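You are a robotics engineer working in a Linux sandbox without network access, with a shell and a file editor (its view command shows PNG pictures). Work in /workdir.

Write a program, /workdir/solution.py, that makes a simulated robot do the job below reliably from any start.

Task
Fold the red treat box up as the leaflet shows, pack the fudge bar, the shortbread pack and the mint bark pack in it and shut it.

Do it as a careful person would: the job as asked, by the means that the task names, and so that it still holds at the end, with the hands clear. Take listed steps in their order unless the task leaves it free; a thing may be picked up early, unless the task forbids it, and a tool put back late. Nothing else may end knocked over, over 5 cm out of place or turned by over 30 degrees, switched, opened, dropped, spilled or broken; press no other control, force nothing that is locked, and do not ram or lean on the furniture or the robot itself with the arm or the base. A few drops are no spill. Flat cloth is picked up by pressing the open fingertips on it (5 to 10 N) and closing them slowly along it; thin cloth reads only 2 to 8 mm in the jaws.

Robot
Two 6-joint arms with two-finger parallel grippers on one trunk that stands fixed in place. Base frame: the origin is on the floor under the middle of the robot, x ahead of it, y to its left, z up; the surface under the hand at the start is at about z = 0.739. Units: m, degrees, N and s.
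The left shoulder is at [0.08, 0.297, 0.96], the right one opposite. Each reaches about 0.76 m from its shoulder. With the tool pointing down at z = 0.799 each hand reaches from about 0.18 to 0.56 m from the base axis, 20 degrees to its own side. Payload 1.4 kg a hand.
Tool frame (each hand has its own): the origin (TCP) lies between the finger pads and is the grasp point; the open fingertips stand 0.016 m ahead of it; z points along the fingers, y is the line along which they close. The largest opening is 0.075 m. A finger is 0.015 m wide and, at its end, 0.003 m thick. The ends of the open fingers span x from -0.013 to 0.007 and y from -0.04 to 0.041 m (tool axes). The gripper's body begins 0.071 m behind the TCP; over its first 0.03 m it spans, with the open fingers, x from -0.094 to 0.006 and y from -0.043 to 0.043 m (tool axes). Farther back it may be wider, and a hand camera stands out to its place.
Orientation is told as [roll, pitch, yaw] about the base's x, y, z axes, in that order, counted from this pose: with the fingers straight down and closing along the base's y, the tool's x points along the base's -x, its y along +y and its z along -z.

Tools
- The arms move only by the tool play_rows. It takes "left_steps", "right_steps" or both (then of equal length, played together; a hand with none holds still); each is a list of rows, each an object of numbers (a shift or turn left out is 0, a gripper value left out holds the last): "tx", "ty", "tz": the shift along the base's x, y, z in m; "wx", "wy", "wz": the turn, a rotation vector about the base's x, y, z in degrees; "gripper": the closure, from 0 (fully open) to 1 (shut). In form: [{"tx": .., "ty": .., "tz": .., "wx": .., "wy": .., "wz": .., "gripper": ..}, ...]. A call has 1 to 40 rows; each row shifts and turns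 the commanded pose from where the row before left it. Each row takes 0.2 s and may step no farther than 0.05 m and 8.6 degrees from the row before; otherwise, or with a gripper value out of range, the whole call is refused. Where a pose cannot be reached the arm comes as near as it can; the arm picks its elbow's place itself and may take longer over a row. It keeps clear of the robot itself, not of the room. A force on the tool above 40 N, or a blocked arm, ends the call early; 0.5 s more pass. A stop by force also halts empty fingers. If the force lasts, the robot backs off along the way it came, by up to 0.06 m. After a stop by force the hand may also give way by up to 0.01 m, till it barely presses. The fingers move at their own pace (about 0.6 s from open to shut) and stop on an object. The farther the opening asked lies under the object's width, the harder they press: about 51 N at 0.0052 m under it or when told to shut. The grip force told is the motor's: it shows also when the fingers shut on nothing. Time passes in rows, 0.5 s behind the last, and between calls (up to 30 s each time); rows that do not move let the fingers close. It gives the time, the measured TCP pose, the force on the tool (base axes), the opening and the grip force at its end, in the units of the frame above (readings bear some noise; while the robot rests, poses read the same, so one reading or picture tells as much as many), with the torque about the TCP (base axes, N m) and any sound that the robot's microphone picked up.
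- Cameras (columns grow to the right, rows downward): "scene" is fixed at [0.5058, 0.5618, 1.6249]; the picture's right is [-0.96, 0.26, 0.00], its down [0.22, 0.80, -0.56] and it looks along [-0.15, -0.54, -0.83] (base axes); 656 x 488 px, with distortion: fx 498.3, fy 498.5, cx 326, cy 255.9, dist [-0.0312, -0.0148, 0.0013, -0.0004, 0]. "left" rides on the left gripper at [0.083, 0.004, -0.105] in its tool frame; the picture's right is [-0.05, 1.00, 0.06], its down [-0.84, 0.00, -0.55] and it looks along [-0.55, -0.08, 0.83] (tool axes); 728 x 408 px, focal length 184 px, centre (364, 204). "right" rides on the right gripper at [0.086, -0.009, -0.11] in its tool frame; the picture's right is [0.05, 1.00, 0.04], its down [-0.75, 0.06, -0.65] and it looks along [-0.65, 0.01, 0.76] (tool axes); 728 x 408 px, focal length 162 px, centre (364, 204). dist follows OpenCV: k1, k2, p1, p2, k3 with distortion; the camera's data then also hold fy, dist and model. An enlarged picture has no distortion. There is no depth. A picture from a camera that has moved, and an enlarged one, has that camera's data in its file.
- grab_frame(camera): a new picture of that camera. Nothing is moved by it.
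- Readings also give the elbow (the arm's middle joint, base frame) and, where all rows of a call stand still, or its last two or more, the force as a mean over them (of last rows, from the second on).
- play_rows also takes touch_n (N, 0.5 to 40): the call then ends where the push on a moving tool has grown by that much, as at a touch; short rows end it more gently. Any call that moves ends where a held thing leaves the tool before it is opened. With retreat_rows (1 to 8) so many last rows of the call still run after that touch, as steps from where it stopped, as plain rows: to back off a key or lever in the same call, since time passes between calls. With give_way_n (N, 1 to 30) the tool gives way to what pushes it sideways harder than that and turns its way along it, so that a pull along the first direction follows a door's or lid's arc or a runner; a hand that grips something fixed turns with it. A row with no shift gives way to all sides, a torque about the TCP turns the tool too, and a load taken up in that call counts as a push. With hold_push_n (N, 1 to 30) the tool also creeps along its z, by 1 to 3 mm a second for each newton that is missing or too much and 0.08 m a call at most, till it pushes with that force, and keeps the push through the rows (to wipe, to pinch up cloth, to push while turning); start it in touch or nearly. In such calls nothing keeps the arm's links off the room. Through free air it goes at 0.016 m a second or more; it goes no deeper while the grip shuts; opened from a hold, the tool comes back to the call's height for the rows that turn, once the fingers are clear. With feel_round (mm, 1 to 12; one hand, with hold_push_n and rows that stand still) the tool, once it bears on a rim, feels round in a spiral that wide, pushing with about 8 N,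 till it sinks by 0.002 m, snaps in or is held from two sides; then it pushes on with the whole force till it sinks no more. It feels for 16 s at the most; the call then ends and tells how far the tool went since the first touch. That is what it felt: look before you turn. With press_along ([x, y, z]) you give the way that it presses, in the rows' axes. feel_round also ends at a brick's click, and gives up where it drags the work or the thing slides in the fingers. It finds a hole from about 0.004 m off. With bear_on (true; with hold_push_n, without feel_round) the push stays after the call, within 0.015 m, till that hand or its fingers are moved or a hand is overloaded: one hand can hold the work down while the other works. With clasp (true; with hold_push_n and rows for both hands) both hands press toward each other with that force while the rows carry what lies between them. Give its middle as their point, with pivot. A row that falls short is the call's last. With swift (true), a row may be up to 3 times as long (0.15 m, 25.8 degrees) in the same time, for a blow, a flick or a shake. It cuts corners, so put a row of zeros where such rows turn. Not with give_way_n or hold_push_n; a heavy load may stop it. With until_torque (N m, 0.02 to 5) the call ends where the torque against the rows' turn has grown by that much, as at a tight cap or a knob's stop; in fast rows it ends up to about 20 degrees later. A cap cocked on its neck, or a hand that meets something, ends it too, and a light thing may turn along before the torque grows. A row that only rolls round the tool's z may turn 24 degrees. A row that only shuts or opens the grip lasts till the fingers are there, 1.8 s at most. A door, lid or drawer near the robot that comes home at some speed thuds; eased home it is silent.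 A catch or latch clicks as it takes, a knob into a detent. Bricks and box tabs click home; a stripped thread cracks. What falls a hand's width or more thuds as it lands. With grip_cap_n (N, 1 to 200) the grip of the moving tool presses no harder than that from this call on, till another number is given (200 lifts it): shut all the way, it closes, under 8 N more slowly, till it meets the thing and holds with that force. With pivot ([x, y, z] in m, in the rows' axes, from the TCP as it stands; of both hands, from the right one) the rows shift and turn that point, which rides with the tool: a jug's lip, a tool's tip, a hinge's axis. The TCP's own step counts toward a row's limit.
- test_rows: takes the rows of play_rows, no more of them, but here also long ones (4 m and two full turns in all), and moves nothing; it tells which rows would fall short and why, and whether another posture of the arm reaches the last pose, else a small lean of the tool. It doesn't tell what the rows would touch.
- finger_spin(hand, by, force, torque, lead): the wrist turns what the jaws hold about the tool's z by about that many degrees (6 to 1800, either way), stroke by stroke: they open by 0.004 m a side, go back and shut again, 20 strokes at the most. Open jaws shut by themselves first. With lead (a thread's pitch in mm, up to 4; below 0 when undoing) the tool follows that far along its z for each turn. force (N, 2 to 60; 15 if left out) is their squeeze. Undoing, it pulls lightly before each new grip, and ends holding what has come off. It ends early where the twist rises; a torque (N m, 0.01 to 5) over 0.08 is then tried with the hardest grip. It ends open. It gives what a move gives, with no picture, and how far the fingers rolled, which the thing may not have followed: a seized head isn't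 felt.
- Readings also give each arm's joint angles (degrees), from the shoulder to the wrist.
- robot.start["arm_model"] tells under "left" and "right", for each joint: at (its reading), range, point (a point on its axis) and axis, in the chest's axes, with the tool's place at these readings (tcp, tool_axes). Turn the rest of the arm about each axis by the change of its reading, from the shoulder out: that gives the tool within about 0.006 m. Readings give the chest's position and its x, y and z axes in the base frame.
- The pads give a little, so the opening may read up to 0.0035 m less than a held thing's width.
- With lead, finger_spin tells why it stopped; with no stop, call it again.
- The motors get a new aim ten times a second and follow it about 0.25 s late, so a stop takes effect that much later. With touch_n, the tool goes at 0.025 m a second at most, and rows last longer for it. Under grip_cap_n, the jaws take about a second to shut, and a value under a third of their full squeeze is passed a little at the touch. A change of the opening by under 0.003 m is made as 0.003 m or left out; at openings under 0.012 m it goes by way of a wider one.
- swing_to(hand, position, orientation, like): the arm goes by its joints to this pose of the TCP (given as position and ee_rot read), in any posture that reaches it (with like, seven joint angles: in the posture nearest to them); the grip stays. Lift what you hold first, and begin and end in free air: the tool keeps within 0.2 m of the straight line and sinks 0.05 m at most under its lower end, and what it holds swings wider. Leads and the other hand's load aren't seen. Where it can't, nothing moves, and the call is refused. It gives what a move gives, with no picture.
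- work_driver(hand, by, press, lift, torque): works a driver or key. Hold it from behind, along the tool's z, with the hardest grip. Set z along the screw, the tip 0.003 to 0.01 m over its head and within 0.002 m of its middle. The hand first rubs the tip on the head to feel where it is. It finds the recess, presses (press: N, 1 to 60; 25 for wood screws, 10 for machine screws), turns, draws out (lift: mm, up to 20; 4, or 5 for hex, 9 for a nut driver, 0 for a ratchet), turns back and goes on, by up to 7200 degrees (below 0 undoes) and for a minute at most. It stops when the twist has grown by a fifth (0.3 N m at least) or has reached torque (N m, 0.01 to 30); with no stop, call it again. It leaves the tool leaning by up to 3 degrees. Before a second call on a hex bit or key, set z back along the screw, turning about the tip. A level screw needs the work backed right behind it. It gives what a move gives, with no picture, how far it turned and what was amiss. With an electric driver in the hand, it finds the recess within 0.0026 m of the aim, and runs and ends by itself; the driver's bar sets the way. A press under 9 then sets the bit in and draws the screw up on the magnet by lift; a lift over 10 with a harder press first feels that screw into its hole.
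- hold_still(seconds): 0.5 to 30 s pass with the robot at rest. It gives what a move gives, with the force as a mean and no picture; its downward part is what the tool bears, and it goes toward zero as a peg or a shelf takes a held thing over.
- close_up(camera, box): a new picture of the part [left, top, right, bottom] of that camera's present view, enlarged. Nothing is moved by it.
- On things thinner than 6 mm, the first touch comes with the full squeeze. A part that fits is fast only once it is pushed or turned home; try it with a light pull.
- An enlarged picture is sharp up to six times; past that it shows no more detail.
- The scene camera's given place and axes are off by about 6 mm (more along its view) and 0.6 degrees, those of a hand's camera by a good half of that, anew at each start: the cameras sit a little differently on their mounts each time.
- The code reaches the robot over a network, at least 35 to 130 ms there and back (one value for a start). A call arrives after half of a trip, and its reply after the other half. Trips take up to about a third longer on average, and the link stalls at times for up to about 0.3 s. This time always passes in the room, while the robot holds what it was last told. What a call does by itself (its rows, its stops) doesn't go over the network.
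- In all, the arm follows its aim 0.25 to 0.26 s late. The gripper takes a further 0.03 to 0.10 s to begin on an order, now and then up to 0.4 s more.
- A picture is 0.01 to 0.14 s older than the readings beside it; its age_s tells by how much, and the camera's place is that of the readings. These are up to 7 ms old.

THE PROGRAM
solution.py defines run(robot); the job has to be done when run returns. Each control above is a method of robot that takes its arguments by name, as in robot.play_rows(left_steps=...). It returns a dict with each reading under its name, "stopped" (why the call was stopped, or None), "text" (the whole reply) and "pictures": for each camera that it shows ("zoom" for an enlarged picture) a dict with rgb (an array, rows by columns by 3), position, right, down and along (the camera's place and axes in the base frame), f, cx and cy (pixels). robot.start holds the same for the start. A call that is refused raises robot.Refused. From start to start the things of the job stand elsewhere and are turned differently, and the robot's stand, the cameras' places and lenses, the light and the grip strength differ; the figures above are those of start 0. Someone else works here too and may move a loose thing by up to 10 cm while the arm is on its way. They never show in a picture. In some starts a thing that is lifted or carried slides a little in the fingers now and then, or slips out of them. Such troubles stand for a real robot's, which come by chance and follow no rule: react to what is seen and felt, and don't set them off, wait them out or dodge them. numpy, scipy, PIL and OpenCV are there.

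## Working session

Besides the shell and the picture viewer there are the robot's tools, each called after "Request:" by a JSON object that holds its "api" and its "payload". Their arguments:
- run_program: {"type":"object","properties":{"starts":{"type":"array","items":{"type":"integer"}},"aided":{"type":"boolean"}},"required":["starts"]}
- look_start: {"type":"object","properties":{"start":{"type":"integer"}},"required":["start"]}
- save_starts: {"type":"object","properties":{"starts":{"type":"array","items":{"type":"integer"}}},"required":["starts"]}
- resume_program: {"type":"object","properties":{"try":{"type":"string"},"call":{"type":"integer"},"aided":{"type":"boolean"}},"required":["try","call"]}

Start 0 reads:
time: 0.0
left_position: [0.3571, 0.2579, 0.9487]
left_ee_rot: [0.2, -0.3, -0.1]
left_contact_force: [-1.2, 0.1, -1.4]
left_moment: [0.01, -0.01, 0.0]
left_opening: 0.0749
left_gripper_force: 0.1
left_joint angles: [7.2, 15.8, 0.0, 93.6, 70.3, 90.2, 7.1]
left_elbow: [0.151, 0.2891, 1.214]
right_position: [0.2527, -0.0978, 1.0064]
right_ee_rot: [0.7, 0.1, 0.5]
right_contact_force: [0.0, -0.5, -0.3]
right_moment: [0.03, -0.02, 0.0]
right_opening: 0.0749
right_gripper_force: 0.0
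right_joint angles: [40.2, 8.5, 0.0, 89.5, 81.6, 89.4, 39.7]
right_elbow: [0.1051, -0.262, 1.2208]
chest position: [-0.0001, 0.0, 0.9599]
chest axes: [[1.0, 0.0004, 0.0], [-0.0004, 1.0, 0.0], [0.0, 0.0, 1.0]]
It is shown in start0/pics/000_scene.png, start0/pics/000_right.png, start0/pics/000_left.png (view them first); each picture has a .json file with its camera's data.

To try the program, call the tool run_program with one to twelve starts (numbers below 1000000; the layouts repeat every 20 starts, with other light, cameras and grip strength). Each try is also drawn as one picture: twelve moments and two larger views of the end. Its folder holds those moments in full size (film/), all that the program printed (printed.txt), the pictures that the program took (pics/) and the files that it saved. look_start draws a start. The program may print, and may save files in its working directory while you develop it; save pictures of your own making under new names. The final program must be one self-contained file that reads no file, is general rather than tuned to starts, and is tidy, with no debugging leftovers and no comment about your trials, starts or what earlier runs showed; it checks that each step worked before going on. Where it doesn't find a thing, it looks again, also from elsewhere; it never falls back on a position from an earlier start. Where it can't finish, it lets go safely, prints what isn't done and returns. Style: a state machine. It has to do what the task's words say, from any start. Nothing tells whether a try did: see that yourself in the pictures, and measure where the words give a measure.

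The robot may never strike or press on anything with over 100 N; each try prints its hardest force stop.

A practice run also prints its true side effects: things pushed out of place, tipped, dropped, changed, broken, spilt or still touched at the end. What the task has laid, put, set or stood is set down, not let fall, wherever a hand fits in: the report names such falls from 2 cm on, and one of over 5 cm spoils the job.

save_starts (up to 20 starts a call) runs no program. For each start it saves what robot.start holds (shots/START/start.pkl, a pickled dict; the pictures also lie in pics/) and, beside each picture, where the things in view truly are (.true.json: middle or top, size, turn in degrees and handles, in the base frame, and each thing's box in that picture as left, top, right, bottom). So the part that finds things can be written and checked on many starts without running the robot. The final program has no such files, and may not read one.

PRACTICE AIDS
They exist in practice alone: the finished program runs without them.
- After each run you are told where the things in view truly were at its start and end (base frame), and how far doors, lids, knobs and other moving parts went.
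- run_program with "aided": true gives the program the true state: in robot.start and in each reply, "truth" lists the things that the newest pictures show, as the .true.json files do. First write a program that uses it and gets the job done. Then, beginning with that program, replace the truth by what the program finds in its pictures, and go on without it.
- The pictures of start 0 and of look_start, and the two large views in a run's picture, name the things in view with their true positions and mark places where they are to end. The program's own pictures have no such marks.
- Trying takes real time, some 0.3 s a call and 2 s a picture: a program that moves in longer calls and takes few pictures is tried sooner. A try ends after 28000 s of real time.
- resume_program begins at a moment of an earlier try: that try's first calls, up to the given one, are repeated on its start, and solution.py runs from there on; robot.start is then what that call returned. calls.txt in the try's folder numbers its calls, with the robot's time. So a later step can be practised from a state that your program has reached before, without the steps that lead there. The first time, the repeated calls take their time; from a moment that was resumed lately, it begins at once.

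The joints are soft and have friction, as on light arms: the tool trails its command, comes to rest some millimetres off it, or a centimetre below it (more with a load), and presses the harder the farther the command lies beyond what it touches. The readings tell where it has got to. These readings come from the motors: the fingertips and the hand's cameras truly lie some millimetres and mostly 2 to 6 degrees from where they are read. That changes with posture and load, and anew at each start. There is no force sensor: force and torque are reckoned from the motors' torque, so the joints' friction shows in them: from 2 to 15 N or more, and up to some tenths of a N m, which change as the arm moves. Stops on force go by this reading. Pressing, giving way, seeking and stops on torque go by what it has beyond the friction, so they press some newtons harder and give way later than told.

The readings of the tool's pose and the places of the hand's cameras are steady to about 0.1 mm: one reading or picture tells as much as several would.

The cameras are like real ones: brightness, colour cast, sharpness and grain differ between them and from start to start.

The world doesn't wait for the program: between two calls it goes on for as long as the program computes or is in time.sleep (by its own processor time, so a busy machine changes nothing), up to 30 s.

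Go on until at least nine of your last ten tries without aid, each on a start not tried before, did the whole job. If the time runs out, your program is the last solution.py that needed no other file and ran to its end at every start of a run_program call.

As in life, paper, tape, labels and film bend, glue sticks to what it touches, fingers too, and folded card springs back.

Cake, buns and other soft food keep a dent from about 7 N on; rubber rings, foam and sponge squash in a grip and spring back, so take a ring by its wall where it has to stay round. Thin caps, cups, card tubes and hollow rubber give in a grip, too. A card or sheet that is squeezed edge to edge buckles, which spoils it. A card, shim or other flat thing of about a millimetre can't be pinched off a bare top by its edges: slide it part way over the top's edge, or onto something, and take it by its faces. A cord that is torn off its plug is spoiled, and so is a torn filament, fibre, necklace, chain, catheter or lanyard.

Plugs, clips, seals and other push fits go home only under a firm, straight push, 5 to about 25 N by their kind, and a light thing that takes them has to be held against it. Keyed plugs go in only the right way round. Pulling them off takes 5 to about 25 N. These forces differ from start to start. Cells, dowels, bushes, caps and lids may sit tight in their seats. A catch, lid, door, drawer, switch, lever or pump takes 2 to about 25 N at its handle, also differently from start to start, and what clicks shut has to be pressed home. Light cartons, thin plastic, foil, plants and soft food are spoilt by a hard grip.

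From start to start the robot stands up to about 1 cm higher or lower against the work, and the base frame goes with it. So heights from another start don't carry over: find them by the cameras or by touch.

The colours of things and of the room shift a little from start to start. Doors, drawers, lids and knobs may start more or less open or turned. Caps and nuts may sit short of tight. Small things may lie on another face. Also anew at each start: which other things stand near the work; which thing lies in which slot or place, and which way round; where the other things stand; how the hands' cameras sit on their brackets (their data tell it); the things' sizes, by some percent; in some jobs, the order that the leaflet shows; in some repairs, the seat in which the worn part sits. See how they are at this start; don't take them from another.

```bash
cd /workdir; ls -laR . | head -50; cat start0/pics/*.json; nproc; free -g
```

```text
.:
total 16
drwxr-xr-x  4 agent agent 4096 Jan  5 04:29 .
drwxr-xr-x 22 root  root  4096 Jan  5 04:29 ..
drwxr-xr-x  2 agent agent 4096 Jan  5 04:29 pics
drwxr-xr-x  3 agent agent 4096 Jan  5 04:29 start0

./pics:
total 8
drwxr-xr-x 2 agent agent 4096 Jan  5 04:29 .
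drwxr-xr-x 4 agent agent 4096 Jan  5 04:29 ..

./start0:
total 12
drwxr-xr-x 3 agent agent 4096 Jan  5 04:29 .
drwxr-xr-x 4 agent agent 4096 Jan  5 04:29 ..
drwxr-xr-x 2 agent agent 4096 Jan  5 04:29 pics

./start0/pics:
total 1280
drwxr-xr-x 2 agent agent   4096 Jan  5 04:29 .
drwxr-xr-x 3 agent agent   4096 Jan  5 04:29 ..
-rw-r--r-- 1 agent agent    200 Jan  1  1970 000_left.json
-rw-r--r-- 1 agent agent 420863 Jan  1  1970 000_left.png
-rw-r--r-- 1 agent agent    200 Jan  1  1970 000_right.json
-rw-r--r-- 1 agent agent 445356 Jan  1  1970 000_right.png
-rw-r--r-- 1 agent agent    277 Jan  1  1970 000_scene.json
-rw-r--r-- 1 agent agent 418178 Jan  1  1970 000_scene.png
{"position": [0.2735, 0.2623, 1.0542], "right": [0.0495, 0.9969, -0.0606], "down": [0.8339, -0.0078, 0.5519], "along": [0.5497, -0.0779, -0.8317], "f": 183.7, "cx": 364.0, "cy": 204.0, "age_s": 0.038}{"position": [0.1675, -0.1088, 1.1166], "right": [-0.0605, 0.9979, -0.0229], "down": [0.7555, 0.0607, 0.6524], "along": [0.6524, 0.0222, -0.7576], "f": 162.2, "cx": 364.0, "cy": 204.0, "age_s": 0.019}{"position": [0.5058, 0.5618, 1.6249], "right": [-0.9648, 0.263, 0.0], "down": [0.2172, 0.7966, -0.5642], "along": [-0.1484, -0.5443, -0.8256], "f": 498.3, "cx": 326.0, "cy": 255.9, "fy": 498.5, "dist": [-0.0312, -0.0148, 0.0013, -0.0004, 0], "model": "radial", "age_s": 0.024}2
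               total        used        free      shared  buff/cache   available
Mem:               3           0           3           0           0           3
Swap:              0           0           0
```

View /workdir/start0/pics/000_scene.png

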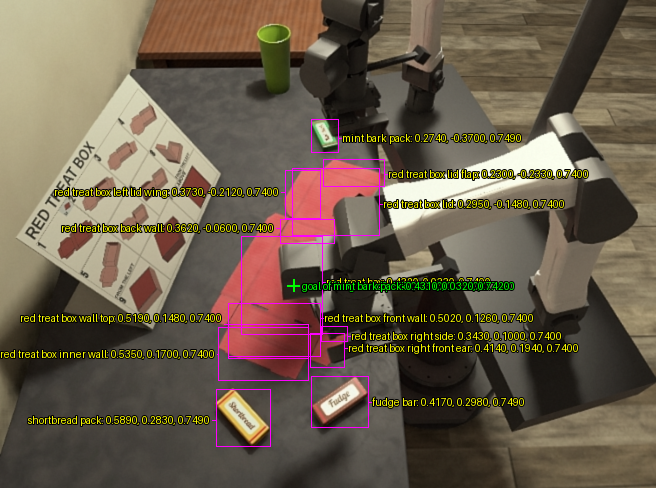

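View /workdir/start0/pics/000_left.png

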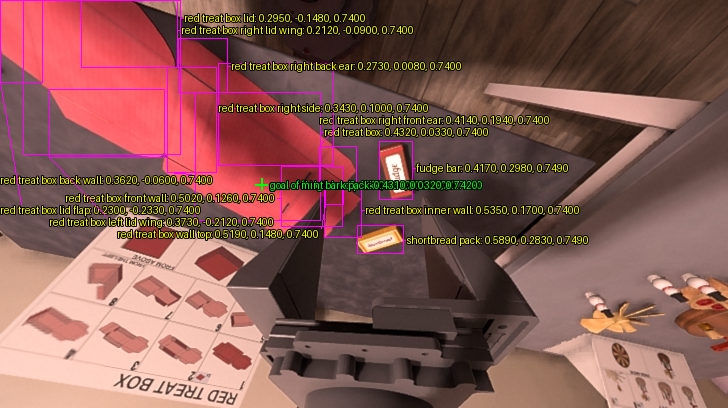

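View /workdir/start0/pics/000_right.png

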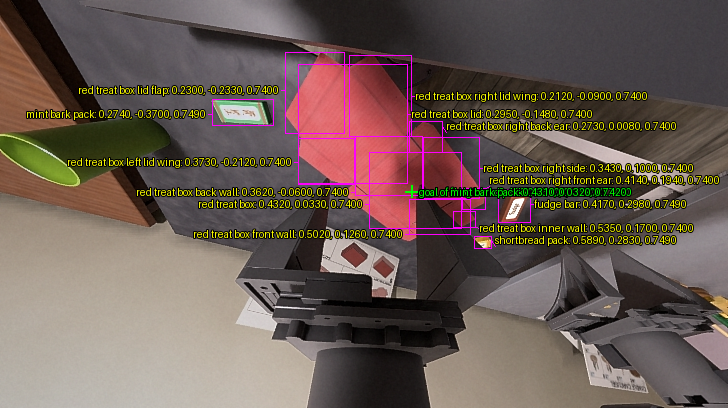

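Request:
{"api": "save_starts", "payload": {"starts": [0,1,2,3,4,5,6,7,8,9,10,11,12,13,14,15,16,17,18,19]}}

```text
shots/0: start.pkl, pics/000_scene.true.json, pics/000_right.true.json, pics/000_left.true.json
shots/1: start.pkl, pics/000_scene.true.json, pics/000_right.true.json, pics/000_left.true.json
shots/2: start.pkl, pics/000_scene.true.json, pics/000_right.true.json, pics/000_left.true.json
shots/3: start.pkl, pics/000_scene.true.json, pics/000_right.true.json, pics/000_left.true.json
shots/4: start.pkl, pics/000_scene.true.json, pics/000_right.true.json, pics/000_left.true.json
shots/5: start.pkl, pics/000_scene.true.json, pics/000_right.true.json, pics/000_left.true.json
shots/6: start.pkl, pics/000_scene.true.json, pics/000_right.true.json, pics/000_left.true.json
shots/7: start.pkl, pics/000_scene.true.json, pics/000_right.true.json, pics/000_left.true.json
shots/8: start.pkl, pics/000_scene.true.json, pics/000_right.true.json, pics/000_left.true.json
shots/9: start.pkl, pics/000_scene.true.json, pics/000_right.true.json, pics/000_left.true.json
shots/10: start.pkl, pics/000_scene.true.json, pics/000_right.true.json, pics/000_left.true.json
shots/11: start.pkl, pics/000_scene.true.json, pics/000_right.true.json, pics/000_left.true.json
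shots/12: start.pkl, pics/000_scene.true.json, pics/000_right.true.json, pics/000_left.true.json
shots/13: start.pkl, pics/000_scene.true.json, pics/000_right.true.json, pics/000_left.true.json
shots/14: start.pkl, pics/000_scene.true.json, pics/000_right.true.json, pics/000_left.true.json
shots/15: start.pkl, pics/000_scene.true.json, pics/000_right.true.json, pics/000_left.true.json
shots/16: start.pkl, pics/000_scene.true.json, pics/000_right.true.json, pics/000_left.true.json
shots/17: start.pkl, pics/000_scene.true.json, pics/000_right.true.json, pics/000_left.true.json
shots/18: start.pkl, pics/000_scene.true.json, pics/000_right.true.json, pics/000_left.true.json
shots/19: start.pkl, pics/000_scene.true.json, pics/000_right.true.json, pics/000_left.true.json
```

```bash
cd /workdir; ls -la shots/0 shots/0/pics; python3 -c "
import pickle,json
d=pickle.load(open('shots/0/start.pkl','rb'))
for k,v in d.items():
    if k=='pictures':
        for c,p in v.items(): print(c,{a:(b if a!='rgb' else b.shape) for a,b in p.items()})
    else: print(k,':',v)
for c in ['scene','left','right']:
  print(c)
  t=json.load(open(f'shots/0/pics/000_{c}.true.json'))
  print(json.dumps(t) if isinstance(t,dict) else '\n'.join(json.dumps(x) for x in t))
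"; python3 --version; pip list 2>/dev/null
```

```text
shots/0:
total 2696
drwxr-xr-x  3 agent agent    4096 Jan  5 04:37 .
drwxr-xr-x 22 agent agent    4096 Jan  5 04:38 ..
drwxr-xr-x  2 agent agent    4096 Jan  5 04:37 pics
-rw-r--r--  1 agent agent 2747270 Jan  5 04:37 start.pkl

shots/0/pics:
total 1260
drwxr-xr-x 2 agent agent   4096 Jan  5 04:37 .
drwxr-xr-x 3 agent agent   4096 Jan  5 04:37 ..
-rw-r--r-- 1 agent agent    200 Jan  1  1970 000_left.json
-rw-r--r-- 1 agent agent 405574 Jan  1  1970 000_left.png
-rw-r--r-- 1 agent agent   3323 Jan  1  1970 000_left.true.json
-rw-r--r-- 1 agent agent    200 Jan  1  1970 000_right.json
-rw-r--r-- 1 agent agent 438007 Jan  1  1970 000_right.png
-rw-r--r-- 1 agent agent   3339 Jan  1  1970 000_right.true.json
-rw-r--r-- 1 agent agent    277 Jan  1  1970 000_scene.json
-rw-r--r-- 1 agent agent 408407 Jan  1  1970 000_scene.png
-rw-r--r-- 1 agent agent   3314 Jan  1  1970 000_scene.true.json
stopped : None
text : time: 0.0
left_position: [0.3571, 0.2579, 0.9487]
left_ee_rot: [0.2, -0.3, -0.1]
left_contact_force: [-1.2, 0.1, -1.4]
left_moment: [0.01, -0.01, 0.0]
left_opening: 0.0749
left_gripper_force: 0.1
left_joint angles: [7.2, 15.8, 0.0, 93.6, 70.3, 90.2, 7.1]
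left_elbow: [0.151, 0.2891, 1.214]
right_position: [0.2527, -0.0978, 1.0064]
right_ee_rot: [0.7, 0.1, 0.5]
right_contact_force: [0.0, -0.5, -0.3]
right_moment: [0.03, -0.02, 0.0]
right_opening: 0.0749
right_gripper_force: 0.0
right_joint angles: [40.2, 8.5, 0.0, 89.5, 81.6, 89.4, 39.7]
right_elbow: [0.1051, -0.262, 1.2208]
chest position: [-0.0001, 0.0, 0.9599]
chest axes: [[1.0, 0.0004, 0.0], [-0.0004, 1.0, 0.0], [0.0, 0.0, 1.0]]
time : 0.0
left_position : [0.3571, 0.2579, 0.9487]
left_ee_rot : [0.2, -0.3, -0.1]
left_contact_force : [-1.2, 0.1, -1.4]
left_moment : [0.01, -0.01, 0.0]
left_opening : 0.0749
left_gripper_force : 0.1
left_joint angles : [7.2, 15.8, 0.0, 93.6, 70.3, 90.2, 7.1]
left_elbow : [0.151, 0.2891, 1.214]
right_position : [0.2527, -0.0978, 1.0064]
right_ee_rot : [0.7, 0.1, 0.5]
right_contact_force : [0.0, -0.5, -0.3]
right_moment : [0.03, -0.02, 0.0]
right_opening : 0.0749
right_gripper_force : 0.0
right_joint angles : [40.2, 8.5, 0.0, 89.5, 81.6, 89.4, 39.7]
right_elbow : [0.1051, -0.262, 1.2208]
chest position : [-0.0001, 0.0, 0.9599]
chest axes : [[1.0, 0.0004, 0.0], [-0.0004, 1.0, 0.0], [0.0, 0.0, 1.0]]
scene {'position': array([0.5058, 0.5618, 1.6249]), 'right': array([-0.9648,  0.263 ,  0.    ]), 'down': array([ 0.2172,  0.7966, -0.5642]), 'along': array([-0.1484, -0.5443, -0.8256]), 'f': 498.3, 'cx': 326.0, 'cy': 255.9, 'fy': 498.5, 'dist': array([-0.0312, -0.0148,  0.0013, -0.0004,  0.    ]), 'model': 'radial', 'age_s': 0.024, 'rgb': (488, 656, 3)}
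right {'position': array([ 0.1675, -0.1088,  1.1166]), 'right': array([-0.0605,  0.9979, -0.0229]), 'down': array([0.7555, 0.0607, 0.6524]), 'along': array([ 0.6524,  0.0222, -0.7576]), 'f': 162.2, 'cx': 364.0, 'cy': 204.0, 'age_s': 0.019, 'rgb': (408, 728, 3)}
left {'position': array([0.2735, 0.2623, 1.0542]), 'right': array([ 0.0495,  0.9969, -0.0606]), 'down': array([ 0.8339, -0.0078,  0.5519]), 'along': array([ 0.5497, -0.0779, -0.8317]), 'f': 183.7, 'cx': 364.0, 'cy': 204.0, 'age_s': 0.038, 'rgb': (408, 728, 3)}
arm_model : {'left': {'at': [7.19, 15.81, 0.0, 93.61, 70.33, 90.23, 7.07], 'range': [[-148.0, 173.0], [-88.0, 118.0], [0.0, 0.0], [2.0, 175.0], [-88.0, 88.0], [2.0, 178.0], [-118.0, 118.0]], 'point': [[0.06, 0.3, -0.0409], [0.0798, 0.2975, 0.0], [0.0798, 0.2975, 0.0], [0.1512, 0.2885, 0.254], [0.4003, 0.257, 0.2291], [0.4398, 0.2521, 0.1553], [0.4007, 0.2571, 0.1198]], 'axis': [[0.0, 0.0, -1.0], [0.1252, 0.9921, 0.0], [0.0, 0.0, 0.0], [0.1252, 0.9921, 0.0], [0.1252, 0.9921, 0.0], [0.9921, -0.1252, 0.0043], [-0.0047, -0.0035, 1.0]], 'slides': [False, False, False, False, False, False, False], 'tcp': [0.3574, 0.2577, -0.0114], 'tool_axes': [[-1.0, 0.0022, -0.0047], [0.0021, 1.0, 0.0035], [0.0047, 0.0035, -1.0]]}, 'right': {'at': [40.21, 8.48, 0.0, 89.5, 81.65, 89.43, 39.69], 'range': [[-148.0, 173.0], [-88.0, 118.0], [0.0, 0.0], [2.0, 175.0], [-88.0, 88.0], [2.0, 178.0], [-118.0, 118.0]], 'point': [[0.06, -0.3, -0.0409], [0.0753, -0.2871, 0.0], [0.0753, -0.2871, 0.0], [0.105, -0.2619, 0.2611], [0.2966, -0.0999, 0.2865], [0.3272, -0.0741, 0.2128], [0.297, -0.0992, 0.1772]], 'axis': [[0.0, 0.0, 1.0], [-0.6456, 0.7637, 0.0], [0.0, 0.0, 0.0], [-0.6456, 0.7637, 0.0], [-0.6456, 0.7637, 0.0], [-0.7637, -0.6456, -0.0065], [-0.0014, 0.0118, -0.9999]], 'slides': [False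, False, False, False, False, False, False], 'tcp': [0.2528, -0.098, 0.0463], 'tool_axes': [[-1.0, -0.0091, 0.0013], [-0.0091, 0.9999, 0.0118], [-0.0014, 0.0118, -0.9999]]}}
scene
{"time_s": 0.0, "things": [{"name": "red treat box", "centre": [0.432, 0.033, 0.74], "size": [0.173, 0.183, 0.003], "yaw": 143.0, "tilt": 0, "foot_top_z": [0.739, 0.742], "box": [241, 236, 322, 334]}, {"name": "fudge bar", "centre": [0.417, 0.298, 0.749], "size": [0.098, 0.039, 0.02], "yaw": -160.0, "tilt": 0, "foot_top_z": [0.739, 0.759], "box": [311, 376, 368, 427]}, {"name": "red treat box inside", "top": [0.431, 0.032, 0.742], "size": [0.146, 0.146], "yaw": 143.0}, {"name": "shortbread pack", "centre": [0.589, 0.283, 0.749], "size": [0.1, 0.04, 0.02], "yaw": 120.0, "tilt": 0, "foot_top_z": [0.739, 0.758], "box": [216, 389, 270, 446]}, {"name": "mint bark pack", "centre": [0.274, -0.37, 0.749], "size": [0.1, 0.04, 0.02], "yaw": -85.0, "tilt": 0, "foot_top_z": [0.739, 0.758], "box": [311, 119, 338, 152]}, {"name": "red treat box right front ear", "centre": [0.414, 0.194, 0.74], "handles": [[0.431, 0.209, 0.74]], "moves": "turns", "axis": [0.8, -0.6, 0.0], "pivot": [0.396, 0.171, 0.74], "now": -0.0, "shut_open": [90.0, 0.0], "box": [310, 333, 344, 367]}, {"name": "red treat box right side", "centre": [0.343, 0.1, 0.74], "moves": "turns", "axis": [0.6, 0.8, 0.0], "pivot": [0.363, 0.085, 0.74], "now": 0.0, "shut_open": [90.0, 0.0], "box": [321, 326, 347, 341]}, {"name": "red treat box right lid wing", "centre": [0.212, -0.09, 0.74], "handles": [[0.194, -0.09, 0.74]], "moves": "turns", "axis": [0.6, 0.8, 0.0], "pivot": [0.229, -0.099, 0.74], "now": 0.0, "shut_open": [90.0, 0.0]}, {"name": "red treat box lid", "centre": [0.295, -0.148, 0.74], "moves": "turns", "axis": [-0.8, 0.6, 0.0], "pivot": [0.347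, -0.079, 0.74], "now": 0.0, "shut_open": [90.0, 0.0], "box": [292, 168, 379, 235]}, {"name": "red treat box wall top", "centre": [0.519, 0.148, 0.74], "moves": "turns", "axis": [0.8, -0.6, 0.0], "pivot": [0.517, 0.145, 0.74], "now": -0.0, "shut_open": [90.0, 0.0], "box": [228, 324, 308, 358]}, {"name": "red treat box front wall", "centre": [0.502, 0.126, 0.74], "moves": "turns", "axis": [0.8, -0.6, 0.0], "pivot": [0.487, 0.106, 0.74], "now": -0.0, "shut_open": [90.0, 0.0], "box": [228, 303, 320, 356]}, {"name": "red treat box inner wall", "centre": [0.535, 0.17, 0.74], "handles": [[0.545, 0.183, 0.74]], "moves": "turns", "axis": [0.8, -0.6, 0.0], "pivot": [0.521, 0.151, 0.74], "now": 0.0, "shut_open": [90.0, 0.0], "box": [218, 327, 308, 380]}, {"name": "red treat box right back ear", "centre": [0.273, 0.008, 0.74], "handles": [[0.264, -0.012, 0.74]], "moves": "turns", "axis": [-0.8, 0.6, 0.0], "pivot": [0.289, 0.03, 0.74], "now": 0.0, "shut_open": [90.0, 0.0]}, {"name": "red treat box back wall", "centre": [0.362, -0.06, 0.74], "moves": "turns", "axis": [-0.8, 0.6, 0.0], "pivot": [0.377, -0.04, 0.74], "now": -0.0, "shut_open": [90.0, 0.0], "box": [280, 219, 334, 243]}, {"name": "red treat box lid flap", "centre": [0.23, -0.233, 0.74], "handles": [[0.223, -0.243, 0.74]], "moves": "turns", "axis": [-0.8, 0.6, 0.0], "pivot": [0.243, -0.217, 0.74], "now": 0.0, "shut_open": [90.0, 0.0], "box": [323, 159, 384, 186]}, {"name": "red treat box left lid wing", "centre": [0.373, -0.212, 0.74], "handles": [[0.378, -0.229, 0.74]], "moves": "turns", "axis": [-0.6, -0.8, 0.0], "pivot": [0.36, -0.198, 0.74], "now": 0.0, "shut_open": [90.0, 0.0], "box": [285, 170, 320, 218]}]}
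left
{"time_s": 0.0, "things": [{"name": "red treat box", "centre": [0.432, 0.033, 0.74], "size": [0.173, 0.183, 0.003], "yaw": 143.0, "tilt": 0, "foot_top_z": [0.739, 0.742], "box": [195, 92, 320, 220]}, {"name": "fudge bar", "centre": [0.417, 0.298, 0.749], "size": [0.098, 0.039, 0.02], "yaw": -160.0, "tilt": 0, "foot_top_z": [0.739, 0.759], "box": [379, 141, 412, 199]}, {"name": "red treat box inside", "top": [0.431, 0.032, 0.742], "size": [0.146, 0.146], "yaw": 143.0}, {"name": "shortbread pack", "centre": [0.589, 0.283, 0.749], "size": [0.1, 0.04, 0.02], "yaw": 120.0, "tilt": 0, "foot_top_z": [0.739, 0.758], "box": [357, 225, 403, 253]}, {"name": "mint bark pack", "centre": [0.274, -0.37, 0.749], "size": [0.1, 0.04, 0.02], "yaw": -85.0, "tilt": 0, "foot_top_z": [0.739, 0.758]}, {"name": "red treat box right front ear", "centre": [0.414, 0.194, 0.74], "handles": [[0.431, 0.209, 0.74]], "moves": "turns", "axis": [0.8, -0.6, 0.0], "pivot": [0.396, 0.171, 0.74], "now": -0.0, "shut_open": [90.0, 0.0], "box": [319, 146, 356, 183]}, {"name": "red treat box right side", "centre": [0.343, 0.1, 0.74], "moves": "turns", "axis": [0.6, 0.8, 0.0], "pivot": [0.363, 0.085, 0.74], "now": 0.0, "shut_open": [90.0, 0.0], "box": [218, 63, 333, 165]}, {"name": "red treat box right lid wing", "centre": [0.212, -0.09, 0.74], "handles": [[0.194, -0.09, 0.74]], "moves": "turns", "axis": [0.6, 0.8, 0.0], "pivot": [0.229, -0.099, 0.74], "now": 0.0, "shut_open": [90.0, 0.0], "box": [81, 0, 177, 67]}, {"name": "red treat box lid", "centre": [0.295, -0.148, 0.74], "moves": "turns", "axis": [-0.8, 0.6, 0.0], "pivot": [0.347, -0.079, 0.74], "now": 0.0, "shut_open": [90.0, 0.0], "box": [23, 0, 180, 154]}, {"name": "red treat box wall top", "centre": [0.519, 0.148, 0.74], "moves": "turns", "axis": [0.8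, -0.6, 0.0], "pivot": [0.517, 0.145, 0.74], "now": -0.0, "shut_open": [90.0, 0.0], "box": [325, 183, 343, 204]}, {"name": "red treat box front wall", "centre": [0.502, 0.126, 0.74], "moves": "turns", "axis": [0.8, -0.6, 0.0], "pivot": [0.487, 0.106, 0.74], "now": -0.0, "shut_open": [90.0, 0.0], "box": [281, 166, 342, 226]}, {"name": "red treat box inner wall", "centre": [0.535, 0.17, 0.74], "handles": [[0.545, 0.183, 0.74]], "moves": "turns", "axis": [0.8, -0.6, 0.0], "pivot": [0.521, 0.151, 0.74], "now": 0.0, "shut_open": [90.0, 0.0], "box": [324, 184, 361, 237]}, {"name": "red treat box right back ear", "centre": [0.273, 0.008, 0.74], "handles": [[0.264, -0.012, 0.74]], "moves": "turns", "axis": [-0.8, 0.6, 0.0], "pivot": [0.289, 0.03, 0.74], "now": 0.0, "shut_open": [90.0, 0.0], "box": [178, 38, 227, 92]}, {"name": "red treat box back wall", "centre": [0.362, -0.06, 0.74], "moves": "turns", "axis": [-0.8, 0.6, 0.0], "pivot": [0.377, -0.04, 0.74], "now": -0.0, "shut_open": [90.0, 0.0], "box": [167, 67, 216, 172]}, {"name": "red treat box lid flap", "centre": [0.23, -0.233, 0.74], "handles": [[0.223, -0.243, 0.74]], "moves": "turns", "axis": [-0.8, 0.6, 0.0], "pivot": [0.243, -0.217, 0.74], "now": 0.0, "shut_open": [90.0, 0.0], "box": [0, 0, 42, 82]}, {"name": "red treat box left lid wing", "centre": [0.373, -0.212, 0.74], "handles": [[0.378, -0.229, 0.74]], "moves": "turns", "axis": [-0.6, -0.8, 0.0], "pivot": [0.36, -0.198, 0.74], "now": 0.0, "shut_open": [90.0, 0.0], "box": [49, 89, 164, 157]}]}
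right
{"time_s": 0.0, "things": [{"name": "red treat box", "centre": [0.432, 0.033, 0.74], "size": [0.173, 0.183, 0.003], "yaw": 143.0, "tilt": 0, "foot_top_z": [0.739, 0.742], "box": [369, 152, 461, 228]}, {"name": "fudge bar", "centre": [0.417, 0.298, 0.749], "size": [0.098, 0.039, 0.02], "yaw": -160.0, "tilt": 0, "foot_top_z": [0.739, 0.759], "box": [498, 189, 530, 222]}, {"name": "red treat box inside", "top": [0.431, 0.032, 0.742], "size": [0.146, 0.146], "yaw": 143.0}, {"name": "shortbread pack", "centre": [0.589, 0.283, 0.749], "size": [0.1, 0.04, 0.02], "yaw": 120.0, "tilt": 0, "foot_top_z": [0.739, 0.758], "box": [474, 236, 491, 248]}, {"name": "mint bark pack", "centre": [0.274, -0.37, 0.749], "size": [0.1, 0.04, 0.02], "yaw": -85.0, "tilt": 0, "foot_top_z": [0.739, 0.758], "box": [212, 99, 273, 125]}, {"name": "red treat box right front ear", "centre": [0.414, 0.194, 0.74], "handles": [[0.431, 0.209, 0.74]], "moves": "turns", "axis": [0.8, -0.6, 0.0], "pivot": [0.396, 0.171, 0.74], "now": -0.0, "shut_open": [90.0, 0.0], "box": [462, 188, 485, 209]}, {"name": "red treat box right side", "centre": [0.343, 0.1, 0.74], "moves": "turns", "axis": [0.6, 0.8, 0.0], "pivot": [0.363, 0.085, 0.74], "now": 0.0, "shut_open": [90.0, 0.0], "box": [423, 137, 479, 198]}, {"name": "red treat box right lid wing", "centre": [0.212, -0.09, 0.74], "handles": [[0.194, -0.09, 0.74]], "moves": "turns", "axis": [0.6, 0.8, 0.0], "pivot": [0.229, -0.099, 0.74], "now": 0.0, "shut_open": [90.0, 0.0], "box": [349, 55, 411, 136]}, {"name": "red treat box lid", "centre": [0.295, -0.148, 0.74], "moves": "turns", "axis": [-0.8, 0.6, 0.0], "pivot": [0.347, -0.079, 0.74], "now": 0.0, "shut_open": [90.0, 0.0], "box": [298, 64, 407, 183]}, {"name": "red treat box wall top", "centre": [0.519, 0.148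, 0.74], "moves": "turns", "axis": [0.8, -0.6, 0.0], "pivot": [0.517, 0.145, 0.74], "now": -0.0, "shut_open": [90.0, 0.0]}, {"name": "red treat box front wall", "centre": [0.502, 0.126, 0.74], "moves": "turns", "axis": [0.8, -0.6, 0.0], "pivot": [0.487, 0.106, 0.74], "now": -0.0, "shut_open": [90.0, 0.0], "box": [409, 199, 470, 234]}, {"name": "red treat box inner wall", "centre": [0.535, 0.17, 0.74], "handles": [[0.545, 0.183, 0.74]], "moves": "turns", "axis": [0.8, -0.6, 0.0], "pivot": [0.521, 0.151, 0.74], "now": 0.0, "shut_open": [90.0, 0.0], "box": [453, 211, 475, 227]}, {"name": "red treat box right back ear", "centre": [0.273, 0.008, 0.74], "handles": [[0.264, -0.012, 0.74]], "moves": "turns", "axis": [-0.8, 0.6, 0.0], "pivot": [0.289, 0.03, 0.74], "now": 0.0, "shut_open": [90.0, 0.0], "box": [409, 121, 442, 152]}, {"name": "red treat box back wall", "centre": [0.362, -0.06, 0.74], "moves": "turns", "axis": [-0.8, 0.6, 0.0], "pivot": [0.377, -0.04, 0.74], "now": -0.0, "shut_open": [90.0, 0.0], "box": [355, 136, 422, 195]}, {"name": "red treat box lid flap", "centre": [0.23, -0.233, 0.74], "handles": [[0.223, -0.243, 0.74]], "moves": "turns", "axis": [-0.8, 0.6, 0.0], "pivot": [0.243, -0.217, 0.74], "now": 0.0, "shut_open": [90.0, 0.0], "box": [285, 52, 344, 133]}, {"name": "red treat box left lid wing", "centre": [0.373, -0.212, 0.74], "handles": [[0.378, -0.229, 0.74]], "moves": "turns", "axis": [-0.6, -0.8, 0.0], "pivot": [0.36, -0.198, 0.74], "now": 0.0, "shut_open": [90.0, 0.0], "box": [298, 138, 354, 184]}]}
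Python 3.13.15
```

```bash
cd /workdir; python3 -c "
import numpy, scipy, PIL, cv2; print(numpy.__version__, scipy.__version__, PIL.__version__, cv2.__version__)
import sys,os
for p in sys.path:
    if os.path.isdir(p) and 'site' in p: print(os.listdir(p))
"
mkdir -p dev; cat > dev/mont.py <<'E'
import cv2, numpy as np, sys
def mont(ims, cols, scale=1.0, labels=None):
    h=max(i.shape[0] for i in ims); w=max(i.shape[1] for i in ims)
    rows=(len(ims)+cols-1)//cols
    out=np.zeros((rows*h,cols*w,3),np.uint8)
    for k,i in enumerate(ims):
        i=i.copy()
        if labels: cv2.putText(i,str(labels[k]),(5,25),0,0.8,(0,255,255),2)
        out[k//cols*h:k//cols*h+i.shape[0],k%cols*w:k%cols*w+i.shape[1]]=i
    if scale!=1: out=cv2.resize(out,None,fx=scale,fy=scale,interpolation=cv2.INTER_AREA)
    return out
if __name__=='__main__':
    out=sys.argv[1]; cols=int(sys.argv[2]); sc=float(sys.argv[3]); fs=sys.argv[4:]
    import os
    cv2.imwrite(out,mont([cv2.imread(f) for f in fs],cols,sc,[os.path.basename(f)[:-4] for f in fs]))
E
python3 -c "
import sys; sys.path.insert(0,'dev')
from mont import *
for a in (0,1):
    ks=range(a*10,a*10+10)
    cv2.imwrite(f'dev/m{a}.png',mont([cv2.imread(f'shots/{k}/pics/000_scene.png') for k in ks],4,0.75,list(ks)))
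"
```

```text
2.3.5 1.16.1 12.3.0 4.12.0
['numpy.libs', 'mujoco', 'glfw', 'absl', 'numpy', 'mujoco.libs', 'pyopengl-3.1.10.dist-info', 'scipy', 'scipy-1.16.1.dist-info', 'pillow-12.3.0.dist-info', 'fsspec-2024.12.0.dist-info', 'fsspec', 'numpy-2.3.5.dist-info', 'importlib_resources', 'absl_py-2.2.2.dist-info', 'etils', 'glfw-2.10.0.dist-info', 'OpenGL', 'zipp', 'mujoco-3.10.0.dist-info', '__pycache__', 'PIL', 'pillow.libs', 'etils-1.12.0.dist-info', 'typing_extensions-4.15.0.dist-info', 'typing_extensions.py', 'importlib_resources-6.4.4.dist-info', 'zipp-3.21.0.dist-info', 'scipy.libs']
```

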